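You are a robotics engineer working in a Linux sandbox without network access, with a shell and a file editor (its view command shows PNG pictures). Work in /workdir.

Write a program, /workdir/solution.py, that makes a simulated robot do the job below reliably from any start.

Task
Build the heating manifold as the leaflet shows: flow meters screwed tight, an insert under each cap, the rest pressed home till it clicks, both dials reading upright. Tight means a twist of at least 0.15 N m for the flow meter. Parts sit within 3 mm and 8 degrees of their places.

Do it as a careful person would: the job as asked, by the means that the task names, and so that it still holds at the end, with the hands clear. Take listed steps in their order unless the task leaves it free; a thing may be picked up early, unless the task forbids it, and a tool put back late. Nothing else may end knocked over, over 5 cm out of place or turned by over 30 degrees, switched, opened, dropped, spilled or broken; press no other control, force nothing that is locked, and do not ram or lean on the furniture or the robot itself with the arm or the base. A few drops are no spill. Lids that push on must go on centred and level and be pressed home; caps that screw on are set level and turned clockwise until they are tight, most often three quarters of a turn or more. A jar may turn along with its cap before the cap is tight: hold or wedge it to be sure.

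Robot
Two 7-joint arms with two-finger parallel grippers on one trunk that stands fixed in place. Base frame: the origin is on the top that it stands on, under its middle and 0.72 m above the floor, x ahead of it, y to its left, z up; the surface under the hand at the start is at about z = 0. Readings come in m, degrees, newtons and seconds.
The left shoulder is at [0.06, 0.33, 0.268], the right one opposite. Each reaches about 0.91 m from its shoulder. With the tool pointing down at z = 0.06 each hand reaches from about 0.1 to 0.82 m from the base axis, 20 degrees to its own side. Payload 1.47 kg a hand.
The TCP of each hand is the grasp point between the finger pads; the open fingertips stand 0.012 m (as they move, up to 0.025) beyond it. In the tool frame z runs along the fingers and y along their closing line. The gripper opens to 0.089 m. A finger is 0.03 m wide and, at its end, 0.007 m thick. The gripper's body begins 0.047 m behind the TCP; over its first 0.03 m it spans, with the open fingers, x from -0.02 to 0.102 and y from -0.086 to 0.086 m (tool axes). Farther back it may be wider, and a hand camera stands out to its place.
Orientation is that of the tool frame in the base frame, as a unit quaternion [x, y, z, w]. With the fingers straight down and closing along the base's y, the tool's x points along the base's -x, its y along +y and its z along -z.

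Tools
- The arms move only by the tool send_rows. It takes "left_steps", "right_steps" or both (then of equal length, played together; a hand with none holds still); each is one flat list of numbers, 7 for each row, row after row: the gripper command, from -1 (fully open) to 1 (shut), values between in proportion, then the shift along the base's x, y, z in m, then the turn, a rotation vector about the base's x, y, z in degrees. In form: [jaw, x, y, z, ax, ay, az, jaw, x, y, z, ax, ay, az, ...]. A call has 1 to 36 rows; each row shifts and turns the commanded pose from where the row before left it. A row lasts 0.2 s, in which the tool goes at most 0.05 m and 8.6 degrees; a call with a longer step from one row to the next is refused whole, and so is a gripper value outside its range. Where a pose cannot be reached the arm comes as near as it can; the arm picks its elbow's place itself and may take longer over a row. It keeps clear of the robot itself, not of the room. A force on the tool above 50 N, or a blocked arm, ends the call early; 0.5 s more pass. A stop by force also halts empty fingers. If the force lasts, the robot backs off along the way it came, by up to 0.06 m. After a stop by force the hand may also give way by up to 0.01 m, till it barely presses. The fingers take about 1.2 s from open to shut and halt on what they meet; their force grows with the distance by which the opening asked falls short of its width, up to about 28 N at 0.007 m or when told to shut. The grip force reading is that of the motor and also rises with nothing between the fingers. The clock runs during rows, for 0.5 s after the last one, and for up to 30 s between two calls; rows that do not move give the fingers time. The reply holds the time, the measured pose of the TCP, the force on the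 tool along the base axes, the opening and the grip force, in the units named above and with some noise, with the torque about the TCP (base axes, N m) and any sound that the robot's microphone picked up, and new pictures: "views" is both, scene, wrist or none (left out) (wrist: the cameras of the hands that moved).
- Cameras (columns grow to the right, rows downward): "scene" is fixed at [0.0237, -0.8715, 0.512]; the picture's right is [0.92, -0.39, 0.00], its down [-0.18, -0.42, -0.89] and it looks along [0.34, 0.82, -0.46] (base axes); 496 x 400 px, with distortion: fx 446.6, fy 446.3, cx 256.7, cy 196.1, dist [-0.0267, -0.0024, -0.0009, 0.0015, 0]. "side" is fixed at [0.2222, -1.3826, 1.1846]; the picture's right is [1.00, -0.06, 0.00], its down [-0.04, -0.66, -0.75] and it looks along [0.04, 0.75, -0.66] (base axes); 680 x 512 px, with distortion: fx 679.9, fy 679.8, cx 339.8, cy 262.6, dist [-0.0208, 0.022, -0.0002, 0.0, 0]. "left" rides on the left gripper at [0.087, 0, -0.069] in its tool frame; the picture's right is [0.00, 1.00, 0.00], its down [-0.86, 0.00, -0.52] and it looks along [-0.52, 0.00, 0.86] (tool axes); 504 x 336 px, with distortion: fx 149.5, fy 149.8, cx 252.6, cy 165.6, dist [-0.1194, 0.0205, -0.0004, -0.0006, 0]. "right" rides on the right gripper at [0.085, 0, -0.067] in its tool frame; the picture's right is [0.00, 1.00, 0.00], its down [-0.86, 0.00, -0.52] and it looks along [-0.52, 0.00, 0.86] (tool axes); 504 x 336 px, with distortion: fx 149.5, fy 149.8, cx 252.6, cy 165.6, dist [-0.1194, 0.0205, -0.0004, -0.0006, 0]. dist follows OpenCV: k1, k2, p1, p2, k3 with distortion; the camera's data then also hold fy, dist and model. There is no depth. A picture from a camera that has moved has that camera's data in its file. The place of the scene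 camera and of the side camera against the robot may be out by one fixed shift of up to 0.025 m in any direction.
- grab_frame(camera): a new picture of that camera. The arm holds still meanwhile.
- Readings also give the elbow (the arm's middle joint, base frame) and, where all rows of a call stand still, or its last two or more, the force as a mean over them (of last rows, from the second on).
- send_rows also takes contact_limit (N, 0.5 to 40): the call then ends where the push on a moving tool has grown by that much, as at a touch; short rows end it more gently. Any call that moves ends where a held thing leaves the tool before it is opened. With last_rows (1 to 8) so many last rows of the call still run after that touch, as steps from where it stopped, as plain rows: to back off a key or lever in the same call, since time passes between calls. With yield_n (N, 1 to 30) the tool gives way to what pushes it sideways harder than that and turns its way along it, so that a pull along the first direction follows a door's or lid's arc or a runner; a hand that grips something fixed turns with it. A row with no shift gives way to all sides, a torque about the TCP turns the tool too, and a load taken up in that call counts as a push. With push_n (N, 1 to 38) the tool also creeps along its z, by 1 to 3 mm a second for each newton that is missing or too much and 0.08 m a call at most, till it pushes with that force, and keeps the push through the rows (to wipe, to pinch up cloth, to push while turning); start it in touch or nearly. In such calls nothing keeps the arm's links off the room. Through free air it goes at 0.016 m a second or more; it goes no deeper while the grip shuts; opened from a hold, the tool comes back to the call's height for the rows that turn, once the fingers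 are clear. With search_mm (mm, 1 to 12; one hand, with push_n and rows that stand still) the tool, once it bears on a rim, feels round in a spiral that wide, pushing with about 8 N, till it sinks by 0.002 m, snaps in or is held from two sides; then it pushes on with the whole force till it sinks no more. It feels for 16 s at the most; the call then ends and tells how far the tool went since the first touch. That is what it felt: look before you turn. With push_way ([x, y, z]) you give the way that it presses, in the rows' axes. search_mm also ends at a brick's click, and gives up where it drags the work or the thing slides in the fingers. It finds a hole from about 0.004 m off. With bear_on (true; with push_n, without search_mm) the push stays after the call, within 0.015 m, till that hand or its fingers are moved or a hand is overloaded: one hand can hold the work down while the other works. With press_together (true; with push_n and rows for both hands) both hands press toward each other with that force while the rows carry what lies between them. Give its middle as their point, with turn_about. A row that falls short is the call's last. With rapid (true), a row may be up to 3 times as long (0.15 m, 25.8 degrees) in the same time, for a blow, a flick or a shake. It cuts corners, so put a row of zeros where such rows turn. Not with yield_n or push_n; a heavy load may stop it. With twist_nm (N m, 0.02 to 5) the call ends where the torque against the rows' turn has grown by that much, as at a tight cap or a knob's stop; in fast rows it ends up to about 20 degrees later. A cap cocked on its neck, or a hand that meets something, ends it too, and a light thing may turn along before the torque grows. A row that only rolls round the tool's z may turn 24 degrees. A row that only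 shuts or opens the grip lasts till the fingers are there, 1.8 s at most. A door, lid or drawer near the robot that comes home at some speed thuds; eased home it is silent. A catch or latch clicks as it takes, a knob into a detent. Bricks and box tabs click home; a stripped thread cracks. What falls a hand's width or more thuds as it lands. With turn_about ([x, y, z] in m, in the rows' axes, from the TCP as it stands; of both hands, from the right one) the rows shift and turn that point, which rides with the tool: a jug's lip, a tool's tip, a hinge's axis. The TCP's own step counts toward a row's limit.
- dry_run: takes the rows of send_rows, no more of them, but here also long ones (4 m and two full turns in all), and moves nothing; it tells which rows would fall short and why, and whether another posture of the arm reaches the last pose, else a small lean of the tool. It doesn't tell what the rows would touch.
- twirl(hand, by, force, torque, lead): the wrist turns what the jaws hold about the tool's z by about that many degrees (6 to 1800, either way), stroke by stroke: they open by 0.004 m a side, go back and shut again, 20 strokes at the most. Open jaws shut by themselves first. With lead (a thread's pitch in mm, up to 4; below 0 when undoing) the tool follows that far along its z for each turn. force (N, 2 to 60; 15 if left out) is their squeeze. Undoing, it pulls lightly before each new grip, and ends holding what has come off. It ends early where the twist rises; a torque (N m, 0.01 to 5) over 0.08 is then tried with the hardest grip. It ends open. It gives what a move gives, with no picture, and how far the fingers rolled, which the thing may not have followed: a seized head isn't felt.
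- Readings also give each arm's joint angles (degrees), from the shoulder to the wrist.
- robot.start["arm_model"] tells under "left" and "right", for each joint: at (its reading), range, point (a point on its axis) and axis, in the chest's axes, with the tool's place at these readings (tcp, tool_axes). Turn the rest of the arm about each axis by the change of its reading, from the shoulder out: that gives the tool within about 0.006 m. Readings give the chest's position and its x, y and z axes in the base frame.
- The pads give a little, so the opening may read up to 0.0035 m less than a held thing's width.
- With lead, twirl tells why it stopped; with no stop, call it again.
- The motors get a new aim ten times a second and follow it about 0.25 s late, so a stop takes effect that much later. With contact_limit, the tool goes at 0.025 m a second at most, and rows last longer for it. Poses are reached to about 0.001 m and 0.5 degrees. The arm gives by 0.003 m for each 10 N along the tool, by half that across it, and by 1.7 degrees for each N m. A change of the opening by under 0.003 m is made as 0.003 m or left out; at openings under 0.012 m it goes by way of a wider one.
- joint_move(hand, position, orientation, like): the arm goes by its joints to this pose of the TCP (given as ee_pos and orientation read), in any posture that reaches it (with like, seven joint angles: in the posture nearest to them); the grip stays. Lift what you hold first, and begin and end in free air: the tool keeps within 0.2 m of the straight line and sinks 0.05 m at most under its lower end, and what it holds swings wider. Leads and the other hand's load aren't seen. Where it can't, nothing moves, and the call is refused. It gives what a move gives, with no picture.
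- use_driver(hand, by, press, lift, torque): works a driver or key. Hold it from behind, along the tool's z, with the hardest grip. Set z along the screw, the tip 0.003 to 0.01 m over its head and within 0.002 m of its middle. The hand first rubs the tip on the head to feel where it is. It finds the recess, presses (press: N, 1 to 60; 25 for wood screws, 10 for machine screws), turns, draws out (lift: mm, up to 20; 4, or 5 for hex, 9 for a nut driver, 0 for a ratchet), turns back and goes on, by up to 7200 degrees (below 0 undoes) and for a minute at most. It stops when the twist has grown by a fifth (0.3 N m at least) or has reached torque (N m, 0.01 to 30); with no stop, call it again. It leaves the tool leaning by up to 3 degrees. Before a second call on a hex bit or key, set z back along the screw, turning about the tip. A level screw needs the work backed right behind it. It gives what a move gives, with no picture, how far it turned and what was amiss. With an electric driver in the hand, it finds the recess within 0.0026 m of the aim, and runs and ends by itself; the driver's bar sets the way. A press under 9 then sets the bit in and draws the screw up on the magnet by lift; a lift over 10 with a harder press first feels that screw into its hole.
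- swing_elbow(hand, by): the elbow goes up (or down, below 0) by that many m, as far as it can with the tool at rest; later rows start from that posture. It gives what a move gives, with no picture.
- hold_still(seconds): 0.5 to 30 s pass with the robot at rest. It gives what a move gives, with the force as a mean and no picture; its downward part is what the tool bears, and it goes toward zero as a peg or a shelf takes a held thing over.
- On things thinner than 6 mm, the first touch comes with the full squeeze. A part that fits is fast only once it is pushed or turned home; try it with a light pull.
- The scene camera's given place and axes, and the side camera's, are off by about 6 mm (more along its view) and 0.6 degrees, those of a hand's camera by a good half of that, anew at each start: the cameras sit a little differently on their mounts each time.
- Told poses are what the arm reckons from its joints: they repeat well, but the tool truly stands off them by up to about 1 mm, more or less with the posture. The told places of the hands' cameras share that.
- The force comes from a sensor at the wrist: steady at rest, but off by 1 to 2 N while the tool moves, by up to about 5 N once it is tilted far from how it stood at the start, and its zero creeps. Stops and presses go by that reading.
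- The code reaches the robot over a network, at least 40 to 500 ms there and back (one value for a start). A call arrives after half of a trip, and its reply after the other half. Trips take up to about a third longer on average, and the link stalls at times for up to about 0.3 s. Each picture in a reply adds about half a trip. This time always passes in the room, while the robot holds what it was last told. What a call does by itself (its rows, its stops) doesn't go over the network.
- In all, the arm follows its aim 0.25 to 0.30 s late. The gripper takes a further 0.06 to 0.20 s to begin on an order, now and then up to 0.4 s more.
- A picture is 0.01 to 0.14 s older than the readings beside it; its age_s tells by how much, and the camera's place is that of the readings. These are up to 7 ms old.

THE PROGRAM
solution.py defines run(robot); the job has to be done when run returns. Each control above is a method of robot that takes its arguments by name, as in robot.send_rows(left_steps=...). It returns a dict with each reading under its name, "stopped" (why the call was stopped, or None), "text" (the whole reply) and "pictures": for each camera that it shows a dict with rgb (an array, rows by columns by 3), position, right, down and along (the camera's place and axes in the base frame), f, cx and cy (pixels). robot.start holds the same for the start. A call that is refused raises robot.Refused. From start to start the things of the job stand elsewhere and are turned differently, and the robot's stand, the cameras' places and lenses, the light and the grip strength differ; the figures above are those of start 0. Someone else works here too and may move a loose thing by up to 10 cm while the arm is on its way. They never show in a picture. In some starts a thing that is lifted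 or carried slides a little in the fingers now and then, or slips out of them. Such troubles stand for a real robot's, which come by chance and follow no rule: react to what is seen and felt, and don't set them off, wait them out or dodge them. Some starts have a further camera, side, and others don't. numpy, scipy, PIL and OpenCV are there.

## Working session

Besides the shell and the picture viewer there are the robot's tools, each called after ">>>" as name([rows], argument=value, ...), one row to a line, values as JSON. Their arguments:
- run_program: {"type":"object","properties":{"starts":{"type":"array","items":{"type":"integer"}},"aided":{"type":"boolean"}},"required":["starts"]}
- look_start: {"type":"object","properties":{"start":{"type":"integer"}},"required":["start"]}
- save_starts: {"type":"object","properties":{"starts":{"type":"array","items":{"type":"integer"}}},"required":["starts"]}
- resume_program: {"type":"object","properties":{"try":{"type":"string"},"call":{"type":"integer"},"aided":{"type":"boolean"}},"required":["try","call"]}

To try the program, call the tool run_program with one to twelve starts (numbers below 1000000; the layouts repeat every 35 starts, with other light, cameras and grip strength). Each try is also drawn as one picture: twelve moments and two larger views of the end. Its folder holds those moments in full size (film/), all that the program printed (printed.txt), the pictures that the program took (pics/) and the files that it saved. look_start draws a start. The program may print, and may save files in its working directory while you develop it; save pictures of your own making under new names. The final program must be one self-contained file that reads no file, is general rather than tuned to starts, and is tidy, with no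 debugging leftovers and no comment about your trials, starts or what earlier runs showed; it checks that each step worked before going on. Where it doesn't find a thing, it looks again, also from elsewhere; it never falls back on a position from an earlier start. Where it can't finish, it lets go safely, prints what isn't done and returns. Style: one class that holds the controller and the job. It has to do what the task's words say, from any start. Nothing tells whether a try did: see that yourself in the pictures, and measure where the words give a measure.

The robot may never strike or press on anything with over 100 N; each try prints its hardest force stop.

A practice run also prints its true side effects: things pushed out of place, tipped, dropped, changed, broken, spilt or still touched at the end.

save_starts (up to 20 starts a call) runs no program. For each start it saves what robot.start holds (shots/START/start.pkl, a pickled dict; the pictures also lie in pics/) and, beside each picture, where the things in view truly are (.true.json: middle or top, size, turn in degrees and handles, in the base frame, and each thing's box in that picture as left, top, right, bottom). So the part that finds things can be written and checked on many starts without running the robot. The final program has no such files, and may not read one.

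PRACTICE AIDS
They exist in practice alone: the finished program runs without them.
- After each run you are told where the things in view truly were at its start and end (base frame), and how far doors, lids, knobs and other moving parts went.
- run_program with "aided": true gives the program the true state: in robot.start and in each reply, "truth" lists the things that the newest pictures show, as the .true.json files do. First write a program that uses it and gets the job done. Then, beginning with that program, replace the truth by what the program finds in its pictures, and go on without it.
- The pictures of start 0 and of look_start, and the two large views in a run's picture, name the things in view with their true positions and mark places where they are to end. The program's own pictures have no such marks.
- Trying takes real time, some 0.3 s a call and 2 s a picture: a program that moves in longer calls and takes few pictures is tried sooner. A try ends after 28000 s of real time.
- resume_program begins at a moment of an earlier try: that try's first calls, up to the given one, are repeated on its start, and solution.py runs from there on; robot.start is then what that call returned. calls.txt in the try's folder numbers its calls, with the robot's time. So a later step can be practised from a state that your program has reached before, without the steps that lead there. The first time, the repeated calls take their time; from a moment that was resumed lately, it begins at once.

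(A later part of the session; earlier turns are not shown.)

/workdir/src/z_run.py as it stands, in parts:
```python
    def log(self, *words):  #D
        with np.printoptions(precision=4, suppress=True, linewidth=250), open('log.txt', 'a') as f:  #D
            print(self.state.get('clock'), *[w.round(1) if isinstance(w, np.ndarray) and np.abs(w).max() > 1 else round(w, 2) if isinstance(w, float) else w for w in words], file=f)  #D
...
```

```bash
cd /workdir/runs; cat > ../src/sm.sh <<'E'
# summary of troubles in runs
for d in "$@"; do echo "== $d $(grep -c . $d/printed.txt) $(grep calibrated $d/log.txt | cut -d' ' -f3)"; grep -E "MISSED|NOT |LOST|ASIDE|TRUTH|stopped': '(?!it sank)" $d/log.txt | cut -c1-150; grep "'stopped'" $d/log.txt | grep -v "it sank\|twist at the wrist\|push on\|touch" | cut -c1-260; done
E
sh ../src/sm.sh 014_start* ; cat 014_*/log.txt | grep -B1 ' pressed ' | grep -o 'send_rows[0-9s]* ' | sort | uniq -c
```

```text
== 014_start10 0 0.81
60.1     send_rows l [ 0.3883 -0.0748  0.1188] [ 49  17   2 114  -1  49 -38]  F [-0.2, 0.5, 0.0] w 0.0267 {'stopped': "the force on the tool changed by as much as was asked; the commanded pose now lies on the row's line, as far along as the tool got"}
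179.1     send_rows l [ 0.3876 -0.019   0.1134] [ 47  11   0 124   0  46 -28]  F [0.3, -0.1, 0.0] w 0.0267 {'stopped': "the force on the tool changed by as much as was asked; the commanded pose now lies on the row's line, as far along as the tool got"}
293.6     send_rows l [0.3877 0.0355 0.1136] [ 38   4   4 133   0  43 -18]  F [-0.1, -0.3, 0.1] w 0.0267 {'stopped': "the force on the tool changed by as much as was asked; the commanded pose now lies on the row's line, as far along as the tool got"}
423.6     send_rows r [0.3802 0.0949 0.1191] [ 54  19  -1 111   0  50 -97]  F [0.1, -0.3, -0.2] w 0.0267 {'stopped': "the force on the tool changed by as much as was asked; the commanded pose now lies on the row's line, as far along as the tool got"}
534.9     send_rows r [ 0.2568 -0.0758  0.1267] [ 51 -20   1 156   0  44   7]  F [0.2, 0.6, -0.4] w 0.0219 {'stopped': "the force on the tool changed by as much as was asked; the commanded pose now lies on the row's line, as far along as the tool got"}
600.8     send_rows r [0.2564 0.0322 0.1146] [ 60  -8   1 152   0  21   2]  F [-0.3, -0.1, -0.5] w 0.0216 {'stopped': "the force on the tool changed by as much as was asked; the commanded pose now lies on the row's line, as far along as the tool got"}
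627.2     send_rows r [0.2658 0.0948 0.1272] [ 62   8   2 125  -1  47  35]  F [1.6, 0.5, 0.1] w 0.0216 {'stopped': "the force on the tool changed by as much as was asked; the commanded pose now lies on the row's line, as far along as the tool got"}
672.5     send_rows r [ 0.2584 -0.0749  0.1146] [ 50 -18   3 156   1  42  66]  F [-0.2, -0.1, 0.3] w 0.0348 {'stopped': "the force on the tool changed by as much as was asked; the commanded pose now lies on the row's line, as far along as the tool got"}
762.9     send_rows l [0.2609 0.0846 0.1171] [ 52  -8   0 144  -2  59  -7]  F [0.1, 0.1, 0.8] w 0.0348 {'stopped': "the force on the tool changed by as much as was asked; the commanded pose now lies on the row's line, as far along as the tool got"}
790.5     send_rows l [ 0.3851 -0.1333  0.1207] [ 55  17   0 119   3  29  -8]  F [0.9, -1.2, -0.7] w 0.0288 {'stopped': "the force on the tool changed by as much as was asked; the commanded pose now lies on the row's line, as far along as the tool got"}
820.6     send_rows r [ 0.2593 -0.1359  0.1248] [ 44 -30   0 163   0  47  -1]  F [0.1, -0.7, 0.0] w 0.0288 {'stopped': "the force on the tool changed by as much as was asked; the commanded pose now lies on the row's line, as far along as the tool got"}
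858.7     send_rows l [0.3925 0.1565 0.1322] [  21   -5    0  139   16   54 -126]  F [0.1, -0.4, -0.3] w 0.0399 {'stopped': "the force on the tool changed by as much as was asked; the commanded pose now lies on the row's line, as far along as the tool got"}
900.9     send_rows r [0.2606 0.149  0.1331] [ 62  11   2 122  20  40 108]  F [-0.4, -0.3, -0.4] w 0.0396 {'stopped': "the force on the tool changed by as much as was asked; the commanded pose now lies on the row's line, as far along as the tool got"}
932.6     send_rows r [0.3883 0.2155 0.1087] [ 59  39   0  81   0  60 149]  F [-0.7, -0.4, 0.4] w 0.0159 {'stopped': "the force on the tool changed by as much as was asked; the commanded pose now lies on the row's line, as far along as the tool got"}
966.8     send_rows r [0.2575 0.2147 0.1082] [ 71  28   0  99   0  52 160]  F [-0.5, -0.1, -0.2] w 0.0159 {'stopped': "the force on the tool changed by as much as was asked; the commanded pose now lies on the row's line, as far along as the tool got"}
== 014_start13 1 0.86
53.3     send_rows l [0.3882 0.2256 0.1134] [  18  -13    0  152    0   41 -132]  F [-0.2, 0.3, 0.4] w 0.0268 {'stopped': "the force on the tool changed by as much as was asked; the commanded pose now lies on the row's line, as far along as the tool got"}
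174.3     send_rows l [0.3883 0.2791 0.1325] [  9 -19   0 153   0  46 -36]  F [-0.2, -0.8, 0.0] w 0.0264 {'stopped': "the force on the tool changed by as much as was asked; the commanded pose now lies on the row's line, as far along as the tool got"}
291.3     send_rows l [0.3885 0.3359 0.119 ] [ -1 -18   0 154   0  43 -46]  F [-0.4, -0.4, 0.0] w 0.0268 {'stopped': "the force on the tool changed by as much as was asked; the commanded pose now lies on the row's line, as far along as the tool got"}
== 014_start14 1 0.9
169.6     send_rows l [0.3884 0.2806 0.1132] [  9 -16  -1 154  -1  41 -96]  F [0.0, 0.0, 0.5] w 0.0268 {'stopped': "the force on the tool changed by as much as was asked; the commanded pose now lies on the row's line, as far along as the tool got", 'head pan, 
540.1     send_rows l [0.2625 0.2784 0.1287] [ 14 -34   0 162   0  66   0]  F [-0.6, -0.5, -0.6] w 0.022 {'stopped': "the force on the tool changed by as much as was asked; the commanded pose now lies on the row's line, as far along as the tool got", 'head pan
571.6     send_rows l [0.2631 0.3348 0.1139] [ -1 -33   0 165   0  63  -1]  F [0.0, 0.5, 0.6] w 0.022 {'stopped': "the force on the tool changed by as much as was asked; the commanded pose now lies on the row's line, as far along as the tool got", 'head pan, t
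596.9     send_rows l [0.2634 0.3913 0.1136] [-16 -30   0 163  -1  62  -1]  F [-0.5, 0.0, 0.3] w 0.0216 {'stopped': "the force on the tool changed by as much as was asked; the commanded pose now lies on the row's line, as far along as the tool got", 'head pan,
620.4     send_rows l [0.2584 0.2255 0.1137] [ 27 -45   0 173   1  51  42]  F [-1.0, -0.5, 0.6] w 0.0344 {'stopped': "the force on the tool changed by as much as was asked; the commanded pose now lies on the row's line, as far along as the tool got", 'head pan
== 014_start15 0 0.91
67.3     send_rows l [0.3881 0.2243 0.1192] [ 17 -14   1 151   0  43 -11]  F [-0.6, -0.1, -0.1] w 0.0267 {'stopped': "the force on the tool changed by as much as was asked; the commanded pose now lies on the row's line, as far along as the tool got"}
190.2     send_rows l [0.3881 0.279  0.1134] [  9 -16   0 154   0  42 -36]  F [0.4, -0.1, -0.1] w 0.0267 {'stopped': "the force on the tool changed by as much as was asked; the commanded pose now lies on the row's line, as far along as the tool got"}
310.3     send_rows l [0.3872 0.3344 0.1139] [  0 -17   0 155   0  42 -46]  F [-0.4, 0.1, 0.0] w 0.0267 {'stopped': "the force on the tool changed by as much as was asked; the commanded pose now lies on the row's line, as far along as the tool got"}
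432.1     send_rows l [0.3871 0.3898 0.1131] [-10 -16   0 154   0  42 -55]  F [0.0, 0.2, 0.1] w 0.0267 {'stopped': "the force on the tool changed by as much as was asked; the commanded pose now lies on the row's line, as far along as the tool got"}
561.7     send_rows l [0.2621 0.2222 0.1313] [ 27 -28   1 158   0  65  -2]  F [-0.3, 0.1, -0.2] w 0.0216 {'stopped': "the force on the tool changed by as much as was asked; the commanded pose now lies on the row's line, as far along as the tool got"}
613.5     send_rows l [0.2625 0.2781 0.13  ] [ 14 -33   1 162   0  66   0]  F [-0.5, 0.6, 0.5] w 0.0216 {'stopped': "the force on the tool changed by as much as was asked; the commanded pose now lies on the row's line, as far along as the tool got"}
647.4     send_rows l [0.2625 0.3345 0.1141] [ -1 -33   0 165  -1  63   0]  F [-0.3, 0.3, 0.5] w 0.0216 {'stopped': "the force on the tool changed by as much as was asked; the commanded pose now lies on the row's line, as far along as the tool got"}
705.6     send_rows l [0.2586 0.2244 0.1144] [ 28 -45   1 173   0  51  13]  F [-0.5, 0.6, -0.3] w 0.0343 {'stopped': "the force on the tool changed by as much as was asked; the commanded pose now lies on the row's line, as far along as the tool got"}
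781.6     send_rows r [0.258  0.3348 0.1136] [ 73  53   1  56  -1  70 -46]  F [-0.1, -0.5, 1.6] w 0.0348 {'stopped': "the force on the tool changed by as much as was asked; the commanded pose now lies on the row's line, as far along as the tool got"}
826.4     send_rows l [0.2654 0.3966 0.1188] [-26 -16  -1 152   9  73  13]  F [-0.4, 0.3, -0.3] w 0.0343 {'stopped': "the force on the tool changed by as much as was asked; the commanded pose now lies on the row's line, as far along as the tool got"}
858.9     send_rows l [0.3882 0.1618 0.1248] [ 27 -10   0 146   0  44  27]  F [-0.3, 0.5, -0.6] w 0.0289 {'stopped': "the force on the tool changed by as much as was asked; the commanded pose now lies on the row's line, as far along as the tool got"}
890.6     send_rows l [0.259  0.1617 0.1247] [ 39 -35   1 166   1  49  40]  F [-0.6, 0.2, -0.5] w 0.0289 {'stopped': "the force on the tool changed by as much as was asked; the commanded pose now lies on the row's line, as far along as the tool got"}
924.2     send_rows l [0.3872 0.452  0.1291] [-20 -15  -1 150   0  44 -36]  F [-0.2, -0.1, -0.7] w 0.0397 {'stopped': "the force on the tool changed by as much as was asked; the commanded pose now lies on the row's line, as far along as the tool got"}
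963.8     send_rows l [0.2574 0.4527 0.1298] [-30 -44  -2 170  -2  54 -90]  F [-0.6, 0.2, -0.5] w 0.0397 {'stopped': "the force on the tool changed by as much as was asked; the commanded pose now lies on the row's line, as far along as the tool got"}
1001.5     send_rows l [0.3882 0.4998 0.1124] [-21 -11  -1 152 -25  36 -92]  F [-0.6, 0.5, 0.1] w 0.0159 {'stopped': "the force on the tool changed by as much as was asked; the commanded pose now lies on the row's line, as far along as the tool got"}
1040.8     send_rows l [0.2578 0.5144 0.1111] [ -41  -30   -2  166   -2   44 -131]  F [-0.2, 0.8, -0.4] w 0.0159 {'stopped': "the force on the tool changed by as much as was asked; the commanded pose now lies on the row's line, as far along as the tool got"}
1049.6     send_rows34 l [0.2577 0.5162 0.0997] [ -40  -28   -4  166   -2   42 -132]  F [-0.4, -0.3, 0.4] w 0.0159 {'stopped': 'the force on the tool passed its limit at 50 N (the readings are from after the stop)', 'heard': 'snap', 'stops so far': '1, the har
== 014_start22 22 0.78
33.3 ASIDE red None
59.9     send_rows l [ 0.3886 -0.125   0.121 ] [ 52  24   2 104  -1  52 -35]  F [-1.1, 1.0, 0.0] w 0.0262 {'stopped': "the force on the tool changed by as much as was asked; the commanded pose now lies on the row's line, as far along as the tool got"}
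173.8     send_rows l [ 0.3904 -0.0697  0.1205] [ 48  17   2 114  -1  50 -84]  F [0.0, 0.1, -0.1] w 0.0269 {'stopped': "the force on the tool changed by as much as was asked; the commanded pose now lies on the row's line, as far along as the tool got"}
292.2     send_rows l [ 0.3905 -0.02    0.1132] [ 47  11   0 124   0  45 -13]  F [-0.2, -0.2, 0.0] w 0.0262 {'stopped': "the force on the tool changed by as much as was asked; the commanded pose now lies on the row's line, as far along as the tool got"}
405.7     send_rows l [0.3909 0.0353 0.119 ] [ 37   4   5 132  -1  44 -18]  F [0.3, -1.4, -0.1] w 0.0269 {'stopped': "the force on the tool changed by as much as was asked; the commanded pose now lies on the row's line, as far along as the tool got"}
606.2     send_rows r [ 0.2566 -0.0187  0.1296] [ 58 -20   0 160   2  24  -4]  F [0.1, -1.3, -0.5] w 0.022 {'stopped': "the force on the tool changed by as much as was asked; the commanded pose now lies on the row's line, as far along as the tool got"}
635.9     send_rows l [0.2607 0.0376 0.1319] [ 52  -3   4 135  -1  62  -4]  F [-0.5, -0.3, 0.4] w 0.0217 {'stopped': "the force on the tool changed by as much as was asked; the commanded pose now lies on the row's line, as far along as the tool got"}
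665.6     send_rows l [ 0.261  -0.1251  0.1151] [ 66  14   0 120   0  47  66]  F [-1.3, -0.1, 0.4] w 0.0347 {'stopped': "the force on the tool changed by as much as was asked; the commanded pose now lies on the row's line, as far along as the tool got"}
691.0     send_rows l [ 0.259  -0.0693  0.1134] [ 66   5  -2 131   0  44 124]  F [-0.7, -0.3, -0.2] w 0.0347 {'stopped': "the force on the tool changed by as much as was asked; the commanded pose now lies on the row's line, as far along as the tool got"}
720.1     send_rows l [ 0.2592 -0.0153  0.1147] [ 64  -4  -4 141  -1  42 121]  F [-1.5, -0.5, -0.1] w 0.0343 {'stopped': "the force on the tool changed by as much as was asked; the commanded pose now lies on the row's line, as far along as the tool got"}
== 014_start25 1 0.9
35.9 ASIDE red None
821.8 ASIDE red None
62.5     send_rows l [0.3891 0.1255 0.118 ] [  31   -6    1  143    0   42 -103]  F [0.5, 0.4, -0.8] w 0.0269 {'stopped': "the force on the tool changed by as much as was asked; the commanded pose now lies on the row's line, as far along as the tool got"}
197.5     send_rows l [0.3883 0.18   0.1134] [ 24 -10   0 149   0  41 -96]  F [0.1, -0.1, 0.3] w 0.0269 {'stopped': "the force on the tool changed by as much as was asked; the commanded pose now lies on the row's line, as far along as the tool got"}
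315.6     send_rows l [0.389  0.2351 0.1139] [ 16 -14   0 152   0  42 -29]  F [0.8, 0.1, 0.2] w 0.0269 {'stopped': "the force on the tool changed by as much as was asked; the commanded pose now lies on the row's line, as far along as the tool got"}
449.0     send_rows l [0.3886 0.2898 0.1191] [  8 -17  -1 154   0  43  52]  F [0.3, -0.3, 0.2] w 0.0269 {'stopped': "the force on the tool changed by as much as was asked; the commanded pose now lies on the row's line, as far along as the tool got"}
572.2     send_rows l [0.2585 0.1248 0.1123] [ 45 -27   1 163   0  43 -14]  F [0.9, -2.1, -1.0] w 0.0218 {'stopped': "the force on the tool changed by as much as was asked; the commanded pose now lies on the row's line, as far along as the tool got"}
605.3     send_rows l [0.2589 0.1806 0.1275] [ 36 -38   1 167   1  51 -24]  F [0.0, -1.8, 0.6] w 0.0218 {'stopped': "the force on the tool changed by as much as was asked; the commanded pose now lies on the row's line, as far along as the tool got"}
637.3     send_rows l [0.2628 0.2323 0.1293] [ 26 -29   1 160   0  64  -3]  F [0.9, -1.1, 0.5] w 0.0215 {'stopped': "the force on the tool changed by as much as was asked; the commanded pose now lies on the row's line, as far along as the tool got"}
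685.1     send_rows l [0.2609 0.2893 0.1319] [ 12 -34   0 162  -1  67  -2]  F [0.6, -0.1, 1.6] w 0.0215 {'stopped': "the force on the tool changed by as much as was asked; the commanded pose now lies on the row's line, as far along as the tool got"}
721.0     send_rows l [0.2605 0.1242 0.115 ] [ 44 -26   1 162   1  44  -1]  F [-0.4, 0.0, 0.2] w 0.0343 {'stopped': "the force on the tool changed by as much as was asked; the commanded pose now lies on the row's line, as far along as the tool got"}
< truncated lines 69-117 >
...force on the tool changed by as much as was asked; the commanded pose now lies on the row's line, as far along as the tool got"}
730.2     send_rows l [0.2578 0.2351 0.1145] [ 26 -46   0 174   0  52 -64]  F [0.3, -1.0, 0.3] w 0.0343 {'stopped': "the force on the tool changed by as much as was asked; the commanded pose now lies on the row's line, as far along as the tool got"}
761.4     send_rows r [0.2577 0.2903 0.114 ] [73 42 -1 75  0 63 12]  F [-0.5, -0.1, 1.2] w 0.0343 {'stopped': "the force on the tool changed by as much as was asked; the commanded pose now lies on the row's line, as far along as the tool got"}
789.8     send_rows r [0.3885 0.0632 0.1249] [ 49  15   2 116  -1  49  21]  F [-1.1, 0.0, 0.5] w 0.0289 {'stopped': "the force on the tool changed by as much as was asked; the commanded pose now lies on the row's line, as far along as the tool got"}
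815.6     send_rows r [0.259  0.0635 0.1244] [ 57   3   6 132   0  46  33]  F [-0.5, -0.2, 0.8] w 0.0286 {'stopped': "the force on the tool changed by as much as was asked; the commanded pose now lies on the row's line, as far along as the tool got"}
850.5     send_rows l [0.3876 0.3516 0.1298] [ -3 -19  -1 154   0  45 -55]  F [0.2, -1.2, 0.0] w 0.0394 {'stopped': "the force on the tool changed by as much as was asked; the commanded pose now lies on the row's line, as far along as the tool got"}
892.6     send_rows l [0.2628 0.3527 0.1161] [ -7 -32   0 164   1  63   2]  F [-0.1, -0.5, 0.7] w 0.0391 {'stopped': "the force on the tool changed by as much as was asked; the commanded pose now lies on the row's line, as far along as the tool got"}
920.5     send_rows l [0.3888 0.4138 0.1094] [ -14  -13   -1  153    0   41 -105]  F [0.1, -0.7, 0.8] w 0.016 {'stopped': "the force on the tool changed by as much as was asked; the commanded pose now lies on the row's line, as far along as the tool got"}
950.8     send_rows l [0.2576 0.4195 0.1111] [ -34  -36   -2  168   14   57 -134]  F [0.0, -0.6, 0.7] w 0.016 {'stopped': "the force on the tool changed by as much as was asked; the commanded pose now lies on the row's line, as far along as the tool got"}
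== 014_start32 1 0.78
39.8 ASIDE red 280.24
64.3 MISSED
875.0 ASIDE red 265.59
64.3     send_rows l [0.3512 0.0112 0.0601] [ 55  28  -2 108 -10  73 164]  F [-2.1, -0.7, -0.6] w 0.0223 {'stopped': "the force on the tool changed by as much as was asked; the commanded pose now lies on the row's line, as far along as the tool got"}
232.4     send_rows l [0.3879 0.1798 0.1192] [ 24 -11   1 148   0  43 -20]  F [0.3, 0.6, 0.3] w 0.0266 {'stopped': "the force on the tool changed by as much as was asked; the commanded pose now lies on the row's line, as far along as the tool got"}
360.7     send_rows l [0.3875 0.2352 0.1139] [ 15 -14   1 153   1  41  60]  F [0.6, 0.7, 0.0] w 0.0266 {'stopped': "the force on the tool changed by as much as was asked; the commanded pose now lies on the row's line, as far along as the tool got"}
478.1     send_rows l [0.3873 0.2897 0.118 ] [  7 -17   0 154   0  43  52]  F [0.0, 0.3, -0.7] w 0.0266 {'stopped': "the force on the tool changed by as much as was asked; the commanded pose now lies on the row's line, as far along as the tool got"}
647.6     send_rows l [0.2579 0.1798 0.1266] [ 38 -39  -1 168   0  51 -68]  F [-0.2, 1.0, -0.8] w 0.022 {'stopped': "the force on the tool changed by as much as was asked; the commanded pose now lies on the row's line, as far along as the tool got"}
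724.4     send_rows l [0.2622 0.2896 0.1143] [  9 -32   0 164   3  62   8]  F [-0.9, 0.5, 0.3] w 0.0216 {'stopped': "the force on the tool changed by as much as was asked; the commanded pose now lies on the row's line, as far along as the tool got"}
757.5     send_rows l [0.2582 0.1235 0.1089] [ 46 -26   0 163   0  43 -29]  F [-0.6, 0.3, 0.3] w 0.0346 {'stopped': "the force on the tool changed by as much as was asked; the commanded pose now lies on the row's line, as far along as the tool got"}
863.8     send_rows r [0.2571 0.2911 0.1162] [ 71  42   2  75  -2  63 -16]  F [-0.5, -0.9, -0.1] w 0.0346 {'stopped': "the force on the tool changed by as much as was asked; the commanded pose now lies on the row's line, as far along as the tool got"}
916.4     send_rows r [0.3856 0.0634 0.1236] [  48   15    3  116   -1   50 -114]  F [0.1, -0.6, -1.6] w 0.0288 {'stopped': "the force on the tool changed by as much as was asked; the commanded pose now lies on the row's line, as far along as the tool got"}
954.1     send_rows r [0.2563 0.062  0.1178] [  57    3    6  133    0   44 -116]  F [0.6, -0.6, -1.6] w 0.0288 {'stopped': "the force on the tool changed by as much as was asked; the commanded pose now lies on the row's line, as far along as the tool got"}
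1034.3     send_rows l [0.2636 0.3531 0.1327] [ -6 -35   0 162  -1  67  -2]  F [-1.6, 0.6, 0.4] w 0.04 {'stopped': "the force on the tool changed by as much as was asked; the commanded pose now lies on the row's line, as far along as the tool got"}
1069.9     send_rows l [0.2581 0.4155 0.101 ] [ -1 -49 -29 174 -27  54 -94]  F [-0.8, 0.7, 0.5] w 0.0158 {'stopped': "the force on the tool changed by as much as was asked; the commanded pose now lies on the row's line, as far along as the tool got"}
== 014_start7 1 0.91
969.2 NOT SEATED [ 1.4 -3.6 16.2]
987.2 NOT SEATED [ 0.4 -4.6 15.4]
1004.0 NOT SEATED [-0.1 -4.9 15.3]
1020.8 NOT SEATED [-0.4  7.6  6.9]
1037.7 NOT SEATED [ 0.4 -5.2 14.4]
1056.5 NOT SEATED [-0.9  7.6  6.8]
63.9     send_rows l [ 0.3878 -0.1248  0.1135] [ 53  24   2 104  -1  52 -65]  F [-1.2, 0.2, 0.5] w 0.0268 {'stopped': "the force on the tool changed by as much as was asked; the commanded pose now lies on the row's line, as far along as the tool got"}
183.9     send_rows l [ 0.3877 -0.0709  0.1135] [ 49  17   2 115  -1  49 -23]  F [0.0, 0.3, 0.8] w 0.0268 {'stopped': "the force on the tool changed by as much as was asked; the commanded pose now lies on the row's line, as far along as the tool got"}
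303.2     send_rows l [ 0.3874 -0.0154  0.1141] [ 47  10   0 125   0  45 -29]  F [0.4, 0.5, 0.5] w 0.0264 {'stopped': "the force on the tool changed by as much as was asked; the commanded pose now lies on the row's line, as far along as the tool got"}
429.1     send_rows l [0.3903 0.0311 0.1189] [ 44   4  -2 131   0  45 -33]  F [-0.5, 0.5, 0.7] w 0.0264 {'stopped': "the force on the tool changed by as much as was asked; the commanded pose now lies on the row's line, as far along as the tool got"}
605.6     send_rows l [ 0.2596 -0.0741  0.115 ] [ 61  16   2 114   0  65   3]  F [-0.6, -0.2, 1.1] w 0.022 {'stopped': "the force on the tool changed by as much as was asked; the commanded pose now lies on the row's line, as far along as the tool got"}
667.9     send_rows l [0.2601 0.0367 0.1303] [ 53  -2   3 135  -1  62  -3]  F [-0.6, -1.6, 0.9] w 0.0216 {'stopped': "the force on the tool changed by as much as was asked; the commanded pose now lies on the row's line, as far along as the tool got"}
699.2     send_rows l [ 0.2575 -0.1253  0.1144] [ 68  13  -2 120   0  46   6]  F [-0.7, 0.6, 1.2] w 0.0344 {'stopped': "the force on the tool changed by as much as was asked; the commanded pose now lies on the row's line, as far along as the tool got"}
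729.2     send_rows l [ 0.2583 -0.0707  0.1146] [ 61   5   2 131   0  43   4]  F [-0.5, 0.9, 1.2] w 0.0344 {'stopped': "the force on the tool changed by as much as was asked; the commanded pose now lies on the row's line, as far along as the tool got"}
760.7     send_rows l [ 0.2607 -0.0203  0.1157] [ 57   8   4 125   0  62   1]  F [-0.7, 0.2, 1.4] w 0.0348 {'stopped': "the force on the tool changed by as much as was asked; the commanded pose now lies on the row's line, as far along as the tool got"}
796.3     send_rows l [0.2608 0.0348 0.1175] [ 58  -1  -1 136  -1  60  -4]  F [-0.7, 0.3, 1.6] w 0.0344 {'stopped': "the force on the tool changed by as much as was asked; the commanded pose now lies on the row's line, as far along as the tool got"}
828.2     send_rows r [ 0.3887 -0.188   0.1246] [ 22 -12   1 148   1  44   8]  F [0.2, 0.9, 0.8] w 0.0288 {'stopped': "the force on the tool changed by as much as was asked; the commanded pose now lies on the row's line, as far along as the tool got"}
859.5     send_rows r [ 0.2586 -0.1873  0.1158] [ 36 -38   0 170   0  48   5]  F [0.2, 0.1, 1.3] w 0.0284 {'stopped': "the force on the tool changed by as much as was asked; the commanded pose now lies on the row's line, as far along as the tool got"}
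890.9     send_rows r [0.3881 0.1024 0.113 ] [ 52  22   0 109   0  50 117]  F [0.3, 0.6, 0.9] w 0.04 {'stopped': "the force on the tool changed by as much as was asked; the commanded pose now lies on the row's line, as far along as the tool got"}
921.8     send_rows r [0.2577 0.1024 0.1292] [ 60   8   6 124  -2  47 144]  F [0.3, 0.5, 0.4] w 0.0392 {'stopped': "the force on the tool changed by as much as was asked; the commanded pose now lies on the row's line, as far along as the tool got"}
958.1     send_rows r [0.3877 0.1548 0.1208] [ 53  22   1 111  14  36 133]  F [0.5, 0.6, 1.6] w 0.0164 {'stopped': "the force on the tool changed by as much as was asked; the commanded pose now lies on the row's line, as far along as the tool got"}
959.5     send_rows r [0.3876 0.1546 0.1209] [ 53  21   1 111  14  36 133]  F [-0.1, 0.1, 2.0] w 0.0164 {'stopped': "the force on the tool changed by as much as was asked; the commanded pose now lies on the row's line, as far along as the tool got"}
977.2     send_rows r [0.3875 0.1541 0.1204] [ 53  22   1 111  14  36 133]  F [0.1, -0.2, 2.6] w 0.0164 {'stopped': "the force on the tool changed by as much as was asked; the commanded pose now lies on the row's line, as far along as the tool got"}
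993.2     send_rows r [0.3875 0.1542 0.1201] [ 53  21   1 111  14  36 134]  F [0.1, 0.7, 1.6] w 0.016 {'stopped': "the force on the tool changed by as much as was asked; the commanded pose now lies on the row's line, as far along as the tool got"}
994.6     send_rows r [0.3875 0.1539 0.1201] [ 53  21   1 111  14  36 134]  F [-0.1, 0.0, 1.9] w 0.016 {'stopped': "the force on the tool changed by as much as was asked; the commanded pose now lies on the row's line, as far along as the tool got"}
1011.1     send_rows r [0.3882 0.1538 0.1197] [ 53  21   1 112  14  35 134]  F [-0.1, 1.0, 1.6] w 0.016 {'stopped': "the force on the tool changed by as much as was asked; the commanded pose now lies on the row's line, as far along as the tool got"}
1028.5     send_rows r [0.3876 0.1541 0.1195] [ 53  22   1 112  14  36 133]  F [0.2, 0.5, 2.1] w 0.016 {'stopped': "the force on the tool changed by as much as was asked; the commanded pose now lies on the row's line, as far along as the tool got"}
1045.1     send_rows r [0.3876 0.1541 0.1192] [ 53  22   1 111  13  36 134]  F [0.0, 0.3, 2.0] w 0.016 {'stopped': "the force on the tool changed by as much as was asked; the commanded pose now lies on the row's line, as far along as the tool got"}
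== 014_start8 0 0.85
64.1     send_rows l [0.3886 0.1254 0.1191] [  32   -6    0  143    0   43 -117]  F [-0.8, -0.2, 0.3] w 0.0267 {'stopped': "the force on the tool changed by as much as was asked; the commanded pose now lies on the row's line, as far along as the tool got"}
183.3     send_rows l [0.3877 0.1794 0.1135] [  25  -10    0  149    0   42 -110]  F [-0.2, 0.0, 0.5] w 0.0267 {'stopped': "the force on the tool changed by as much as was asked; the commanded pose now lies on the row's line, as far along as the tool got"}
299.4     send_rows l [0.3884 0.2354 0.1202] [  16  -15    0  152   -1   43 -103]  F [-0.8, -0.7, 0.1] w 0.0267 {'stopped': "the force on the tool changed by as much as was asked; the commanded pose now lies on the row's line, as far along as the tool got"}
429.3     send_rows l [0.3881 0.2897 0.114 ] [  7 -16   0 154   0  42 -83]  F [0.3, -1.7, -0.6] w 0.0267 {'stopped': "the force on the tool changed by as much as was asked; the commanded pose now lies on the row's line, as far along as the tool got"}
551.5     send_rows l [0.2584 0.1256 0.1271] [  46  -29    0  162    0   47 -104]  F [-1.1, 0.0, -0.1] w 0.0216 {'stopped': "the force on the tool changed by as much as was asked; the commanded pose now lies on the row's line, as far along as the tool got"}
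589.6     send_rows l [0.2581 0.1796 0.1277] [ 37 -39   0 168   0  51 -98]  F [-1.3, -0.1, 0.3] w 0.0216 {'stopped': "the force on the tool changed by as much as was asked; the commanded pose now lies on the row's line, as far along as the tool got"}
652.9     send_rows l [0.2585 0.2892 0.1318] [ 12 -35   0 163  -1  67  -2]  F [-0.9, 0.4, 0.6] w 0.0216 {'stopped': "the force on the tool changed by as much as was asked; the commanded pose now lies on the row's line, as far along as the tool got"}
780.3     send_rows r [0.2574 0.2906 0.1137] [ 71  42   2  76  -2  62 -31]  F [0.0, 0.0, 0.0] w 0.0344 {'stopped': "the force on the tool changed by as much as was asked; the commanded pose now lies on the row's line, as far along as the tool got"}
810.9     send_rows r [0.3889 0.0633 0.1248] [ 49  15   2 116  -1  49   6]  F [-0.9, 0.1, -0.7] w 0.0288 {'stopped': "the force on the tool changed by as much as was asked; the commanded pose now lies on the row's line, as far along as the tool got"}
841.4     send_rows r [0.2583 0.0629 0.1257] [ 58   2   5 132   0  45   3]  F [-0.8, -0.1, -0.2] w 0.0288 {'stopped': "the force on the tool changed by as much as was asked; the commanded pose now lies on the row's line, as far along as the tool got"}
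877.6     send_rows l [0.3879 0.352  0.1304] [ -2 -19  -2 154   0  46 -74]  F [-0.3, -0.6, 0.7] w 0.04 {'stopped': "the force on the tool changed by as much as was asked; the commanded pose now lies on the row's line, as far along as the tool got"}
917.4     send_rows l [0.2629 0.3522 0.1166] [ -5 -32   0 164  -2  64  -3]  F [0.1, -0.1, 0.8] w 0.04 {'stopped': "the force on the tool changed by as much as was asked; the commanded pose now lies on the row's line, as far along as the tool got"}
949.5     send_rows l [0.387  0.4098 0.1125] [ -5 -16  -1 155 -24  41 -79]  F [0.1, 0.0, 0.3] w 0.016 {'stopped': "the force on the tool changed by as much as was asked; the commanded pose now lies on the row's line, as far along as the tool got"}
983.5     send_rows l [0.2579 0.4206 0.1122] [ -34  -36   -1  168   14   57 -133]  F [-0.8, 0.0, 0.5] w 0.016 {'stopped': "the force on the tool changed by as much as was asked; the commanded pose now lies on the row's line, as far along as the tool got"}
     91 send_rows10 
     29 send_rows10s 
     22 send_rows16 
     33 send_rows24 
      6 send_rows34 grep: warning: ? at start of expression
grep: warning: ? at start of expression
grep: warning: ? at start of expression
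grep: warning: ? at start of expression
grep: warning: ? at start of expression
grep: warning: ? at start of expression
grep: warning: ? at start of expression
grep: warning: ? at start of expression
grep: warning: ? at start of expression
grep: warning: ? at start of expression
grep: warning: ? at start of expression
grep: warning: ? at start of expression
```

```bash
cd /workdir/runs; python3 - <<'E'
import glob,re,numpy as np
for d in sorted(glob.glob('014_*')):
    L=open(d+'/log.txt').read().split('\n');job=None;out=[];errs=[]
    for i,l in enumerate(L):
        t=l.split()
        if len(t)<2: continue
        if t[1]=='JOB': job=' '.join(t[2:])
        if t[1]=='hold' and i+1<len(L) and 'truth held' in L[i+1]:
            e=np.array([float(x) for x in re.findall(r'-?\d+\.?\d*',L[i+1].split('err')[1])])
            h=[float(x) for x in re.findall(r'-?\d+\.?\d*',l.split('hold')[1])]
            if np.abs(e[:3]).max()>30: continue
            errs.append(np.r_[e[:3],h[1]])
            if np.abs(e[:3]).max()>2.2 or e[-1]>1 or h[1]<-2.2: out.append(f'   {t[0]} {job} err {e[:3]} tilt {e[-1]} fit {h[:3]}')
    errs=np.array(errs);print(d,'rms',np.sqrt((errs**2).mean(0)).round(1));print('\n'.join(out)) if out else 0
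E
```

```text
014_start10 rms [1.  0.8 0.6 1. ]
014_start13 rms [0.4 0.6 7.6 6.6]
   170.1 flow meter red err [ 0.2 -0.9 13.2] tilt 1.0 fit [-1.1, -11.3, 1.0]
014_start14 rms [0.5 0.4 0.5 1.6]
   510.8 valve insert None err [ 0.8 -0.3 -0.2] tilt 0.0 fit [1.2, -3.8, 0.58]
014_start15 rms [1.1 0.8 0.6 1. ]
   556.1 valve insert None err [-1.4 -0.4  2.1] tilt 1.0 fit [-1.3, -2.5, 0.4]
014_start22 rms [1.3 1.5 0.5 1.2]
   55.5 flow meter red err [-0.1 -0.6  1.4] tilt 0.0 fit [1.9, -2.4, 1.0]
   631.8 valve insert None err [ 2.  -3.5 -0.1] tilt 0.0 fit [1.0, 2.3, 0.38]
014_start25 rms [1.2 1.  0.4 0.8]
   680.0 valve insert None err [ 2.7 -0.9 -0.5] tilt 1.0 fit [0.4732, 0.9087, 0.37]
014_start27 rms [0.6 0.9 2.7 2.7]
   170.2 flow meter red err [-0.4  1.1 10.3] tilt 0.0 fit [1.5, -9.5, 1.0]
014_start28 rms [0.9 0.9 0.6 0.7]
014_start3 rms [0.9 0.9 0.4 1.1]
   550.0 valve insert None err [-0.9 -0.4 -0.3] tilt 0.0 fit [0.3, -2.4, 0.44]
014_start32 rms [0.5 0.5 0.5 1. ]
014_start7 rms [0.5 1.4 1.2 1.8]
   178.4 flow meter red err [-0.3 -2.6  0.2] tilt 0.0 fit [-0.4, 2.3, 0.79]
   663.5 valve insert None err [ 0.5 -2.7 -0.3] tilt 0.0 fit [-1.3, 1.0, 0.39]
   955.5 handle red err [-0.6  2.3  2.7] tilt 44.0 fit [-0.0, 4.6, 0.2]
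   972.7 handle red err [0.2 1.4 2.5] tilt 41.0 fit [-0.0, 5.7, 0.17]
   990.0 handle red err [0.1 1.7 1.8] tilt 40.0 fit [-1.5, 0.6, 0.2]
   1006.8 handle red err [0.4 2.3 2.1] tilt 38.0 fit [-1.2, 1.1, 0.17]
   1023.8 handle red err [-0.   1.6  2.2] tilt 38.0 fit [-0.8624, 0.7, 0.17]
   1040.5 handle red err [0.  1.7 1.2] tilt 36.0 fit [-1.2, 1.1, 0.13]
014_start8 rms [1.1 0.7 0.5 1. ]
   294.5 flow meter red err [-0.4  0.1  1.2] tilt 0.0 fit [0.5, -2.4, 0.94]
   648.1 valve insert None err [ 3.1 -0.4  0.6] tilt 0.0 fit [0.0506, -0.6833, 0.31]
```

```bash
cd /workdir/src; wc -l *.py; cat a_head.py
```

```text
   180 a_head.py
   281 b_arm.py
   126 c_see.py
   111 d_fit.py
    31 dev.py
   153 e_find.py
     4 ed.py
   379 f_job.py
    13 fake.py
    44 hv.py
    17 mkset.py
    13 t1.py
    21 t2.py
    19 t3.py
    26 t4.py
    16 t5.py
    52 t6.py
    17 t7.py
     7 t8.py
    22 t_blue.py
    17 t_cal.py
    28 t_cal2.py
    16 t_cal3.py
    24 t_dbg.py
    19 t_det.py
    14 t_off.py
    38 t_plan.py
    11 t_show.py
    14 t_way.py
    23 z_run.py
    28 z_survey.py
  1764 total
"""Builds the heating manifold: finds the parts with the hand cameras and fits them in the leaflet's order.

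Lengths are in m and angles in degrees. A pose is a 4 x 4 matrix in the base frame.
"""
import heapq
import re  #D
from itertools import product
from types import SimpleNamespace as Record

import cv2
import numpy as np
from scipy.spatial.transform import Rotation

# The arms, as they stand with all joints at zero, measured from the shoulder. The left one mirrors the right one.
MIRROR = {'right': 1, 'left': -1}
SHOULDER = np.array([0.06, -0.33, 0.268])
PIVOTS = np.array([(0, 0, 0), (0, 0, 0), (0, 0, 0.293), (0.0525, 0, 0.293), (-0.025, 0, 0.6355), (-0.025, 0, 0.6355),
                   (-0.101, 0, 0.7)])
TOOL_POINT = np.array([-0.101, 0, 0.8807])
LOWEST = np.array([-168, -110, -168, 28, -166, -88, -166])
HIGHEST = np.array([168, 110, 168, 175, 166, 170, 166])
PARKED = np.array([0, -20, 0, 60, 0, 140, 0.0])
LINKS = [  # joints before the link, its two ends, its radius
    (2, (0, 0.06, 0), (0, 0, 0.17), 0.052), (3, (0, 0, 0.17), (0.0525, -0.015, 0.293), 0.05),
    (4, (0.0525, -0.06, 0.293), (-0.025, 0, 0.45), 0.05), (5, (-0.025, 0, 0.45), (-0.025, -0.065, 0.6355), 0.043),
    (6, (-0.025, 0, 0.6355), (-0.101, -0.015, 0.6355), 0.044), (6, (-0.101, 0, 0.62), (-0.101, 0, 0.74), 0.042)]
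BASES = [(0.06, y, 0, 0, 0, radius, top) for y in (-0.33, 0.33) for radius, top in ((0.066, 0.03), (0.056, 0.32))]
FULL_OPENING, FINGER_HALF, FINGER_BALLS = 0.0888, 0.015, 126

# The manifold, from its middle on the bench: bars at x = +-BAR, everything else along y.
BAR = 0.065
PORTS = (-0.0825, -0.0275, 0.0275, 0.0825)
VENT_SOCKET, DIAL_SOCKET, SPINDLE = -0.145, 0.145, 0.2075
LEAFLET_LEAN, LEAFLET_HALF, LEAFLET_HEIGHT = 30, 0.21, 0.27

# The parts, with heights from their own foot. rest: the foot as laid out; seat: the foot when fitted; mouth: the foot
# where it first meets its place; catch: how far above its seat it stops under a light push; width: between the jaws;
# tip and top: the band that the fingers take; lean: how far the tool may lean.
KINDS = {
    'flow meter': Record(rest=0.012, seat=0.065, mouth=0.077, catch=0.0047, width=0.027, tip=0.0185, top=0.0345, lean=0),
    'valve insert': Record(rest=0.006, seat=0.0655, mouth=0.083, catch=0.0, width=0.022, tip=0.0205, top=0.029, lean=15),
    'cap': Record(rest=0.0, seat=0.075, mouth=0.1, catch=0.001, width=0.035, tip=0.008, top=0.029, lean=45),
    'air vent': Record(rest=0.014, seat=0.0655, mouth=0.077, catch=0.001, width=0.029, tip=0.024, top=0.047, lean=30),
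    'thermometer': Record(rest=0.006, seat=0.065, mouth=0.085, catch=0.001, width=0.04, tip=0.022, top=0.034, lean=15),
    'handle': Record(rest=0.0, seat=0.071, mouth=0.082, catch=0.001, width=0.016, tip=0.003, top=0.0155, lean=30)}
KEYED = ('thermometer', 'handle')  # these have to point the right way
CLICKING = ('cap', 'air vent', 'thermometer', 'handle')
BLOCK_TOP = 0.024
DIAL_MARKS = np.array([  # the hub, the figures and the needle: angle from the dial's top, radius, darkness
    (0, 0, 1.0), (0, 0.009, 1.0), (-67.5, 0.009, 1.0), (-135, 0.009, 1.0), (135, 0.009, 0.7), (180, 0.011, 1.2),
    (67.5, 0.003, 0.5), (67.5, 0.006, 0.6), (67.5, 0.009, 1.2), (67.5, 0.012, 0.5)])
TIGHT = 0.3  # N m
THREAD_PITCH, THREAD_TURN = 1.5, 1080  # mm a turn, and the turn from the thread's start to its end

# How much of red, green and blue tells a colour from what lies around it.
TINT = {'brass': (1.0, 0.0, -1.0), 'gilt': (-0.3, 1.3, -1.0), 'gold': (-0.3, 1.3, -1.0), 'red': (1.0, -1.4, 0.0),
        'blue': (-0.8, -0.2, 1.0), 'black': (-0.33, -0.33, -0.33), 'white': (0.0, 0.0, 1.0), 'grey': (0.0, 0.0, 0.5)}
FREE_ROWS = 262
CELL, BENCH_CELL = 0.002, 0.005
UP = np.array([0.0, 0.0, 1.0])


class ManifoldBuilder:
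    """The controller of both arms and the job that they do."""

    def __init__(self, robot):
        self.robot = robot
        self.state = dict(robot.start)
        self.jaw = {hand: 1 - 2 * min(self.state[hand + '_gripper_width'] / FULL_OPENING, 1) for hand in MIRROR}
        self.mount = {hand: np.zeros(6) for hand in MIRROR}
        self.active = None
        self.held = None
        self.manifold = None
        self.parts = []
        self.jobs = []
        self.bench_x, self.bench_y = np.arange(0, 0.8, BENCH_CELL), np.arange(-1.0, 1.2, BENCH_CELL)
        self.bench = np.zeros((len(self.bench_x), len(self.bench_y)), bool)
        self.leaflet = None
        self.left_edge = 1.2
        self.cells_x, self.cells_y = np.arange(0.02, 0.62, CELL), np.arange(-1.0, 1.1, CELL)
        self.wood = np.zeros((len(self.cells_x), len(self.cells_y)), np.uint8)
        self.blocks = []
        self.clicked = False

    # ---------------------------------------------------------------- geometry

    @staticmethod
    def turn(axis, angle):
        """Rotation matrices about one of the three axes."""
        angle = np.radians(np.asarray(angle, float))
        i, j = (axis + 1) % 3, (axis + 2) % 3
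        matrix = np.zeros(angle.shape + (3, 3))
        matrix[..., axis, axis] = 1
        matrix[..., i, i] = matrix[..., j, j] = np.cos(angle)
        matrix[..., j, i] = np.sin(angle)
        matrix[..., i, j] = -np.sin(angle)
        return matrix

    def pose(self, x=0.0, y=0.0, z=0.0, yaw=0.0, pitch=0.0):
        matrix = np.eye(4)
        matrix[:3, :3] = self.turn(2, yaw) @ self.turn(1, pitch)
        matrix[:3, 3] = x, y, z
        return matrix

    @staticmethod
    def shifted(pose, by):
        pose = pose.copy()
        pose[:3, 3] += by
        return pose

    @staticmethod
    def apply(pose, points):
        return np.asarray(points, float) @ pose[:3, :3].T + pose[:3, 3]

    @staticmethod
    def yaw(pose):
        return np.degrees(np.arctan2(-pose[0, 1], pose[1, 1]))

    @staticmethod
    def difference(first, last):
        """The shift and the rotation vector that lead from one pose to another."""
        return last[:3, 3] - first[:3, 3], Rotation.from_matrix(last[:3, :3] @ first[:3, :3].T).as_rotvec(degrees=True)

    def alike(self, first, last, distance, angle):
        shift, twist = self.difference(first, last)
        return np.linalg.norm(shift) < distance and np.linalg.norm(twist) < angle

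    @staticmethod
    def disc(colour, radius, low, high, x=0.0, y=0.0):
        """A convex piece of a thing: an upright cylinder."""
        a = np.linspace(0, 2 * np.pi, 32, endpoint=False)
        ring = np.c_[x + radius * np.cos(a), y + radius * np.sin(a)]
        points = np.r_[np.c_[ring, np.full(32, low)], np.c_[ring, np.full(32, high)]]
        return Record(colour=colour, points=points, column=(x, y, 0, 0, radius, high))

    @staticmethod
    def box(colour, xs, ys, zs):
        """A convex piece of a thing: a box between these limits."""
        points = np.array([(x, y, z) for x in xs for y in ys for z in zs], float)
        return Record(colour=colour, points=points,
                      column=(np.mean(xs), np.mean(ys), np.ptp(xs) / 2, np.ptp(ys) / 2, 0, max(zs)))

    def shape(self, kind, colour=None):
        """The pieces of a part. Those with a colour give the outline that the cameras follow."""
        disc, box = self.disc, self.box
        if kind == 'flow meter':
            return [disc('red', 0.0135, 0.0185, 0.0345), disc(None, 0.0065, 0.0345, 0.064), disc(None, 0.0075, 0, 0.0185)]
        if kind == 'valve insert':
            return [disc('gold', 0.0105, 0.0288, 0.029), disc('gilt', 0.0105, 0.018, 0.0288),
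                    disc(None, 0.002, 0.029, 0.035), disc(None, 0.007, 0, 0.018)]
        if kind == 'cap':
            return [disc('blue', 0.0175, 0, 0.029)]
        if kind == 'air vent':
            return [disc('grey', 0.014, 0.047, 0.0475), disc('black', 0.0047, 0.048, 0.056),
                    disc(None, 0.0145, 0.022, 0.047), disc(None, 0.007, 0, 0.022)]
        if kind == 'thermometer':
            return [disc(colour, 0.02, 0.02, 0.034), disc('white', 0.017, 0.034, 0.0342), disc(None, 0.005, 0, 0.02)]
        return [box(colour, (-0.0075, 0.0075), (-0.009, 0.009), (0, 0.0155)),
                box(colour, (-0.0035, 0.0035), (-0.027, 0.027), (0.008, 0.019))]

    def brass_shape(self):
        """The brass ports and spindles of the manifold."""
        pieces = []
        for y in PORTS:
            pieces += [self.disc('brass', 0.0135, 0.063, 0.0764, BAR, y), self.disc('brass', 0.017, 0.063, 0.075, -BAR, y),
                       self.disc('brass', 0.0135, 0.075, 0.0824, -BAR, y)]
        return pieces + [self.box('brass', (x - 0.0025, x + 0.0025), (SPINDLE - 0.004, SPINDLE + 0.004), (0.072, 0.082))
                         for x in (-BAR, BAR)]

    def steel_shape(self):
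        """The bars of the manifold, their sockets and the straps that they stand on."""
        pieces = [self.box(None, (-0.11, 0.11), (y - 0.012, y + 0.012), (0, 0.008)) for y in (-0.11, 0.11)]
        for x in (-BAR, BAR):
            pieces += [self.box(None, (x - 0.017, x + 0.017), (-0.17, 0.18), (0.029, 0.063)),
                       self.box(None, (x - 0.014, x + 0.014), (-0.178, -0.17), (0.032, 0.06)),
                       self.box(None, (x - 0.021, x + 0.021), (0.175, 0.24), (0.026, 0.066)),
                       self.disc(None, 0.011, 0.063, 0.077, x, VENT_SOCKET),
                       self.disc(None, 0.0105, 0.063, 0.085, x, DIAL_SOCKET)]
        return pieces
```

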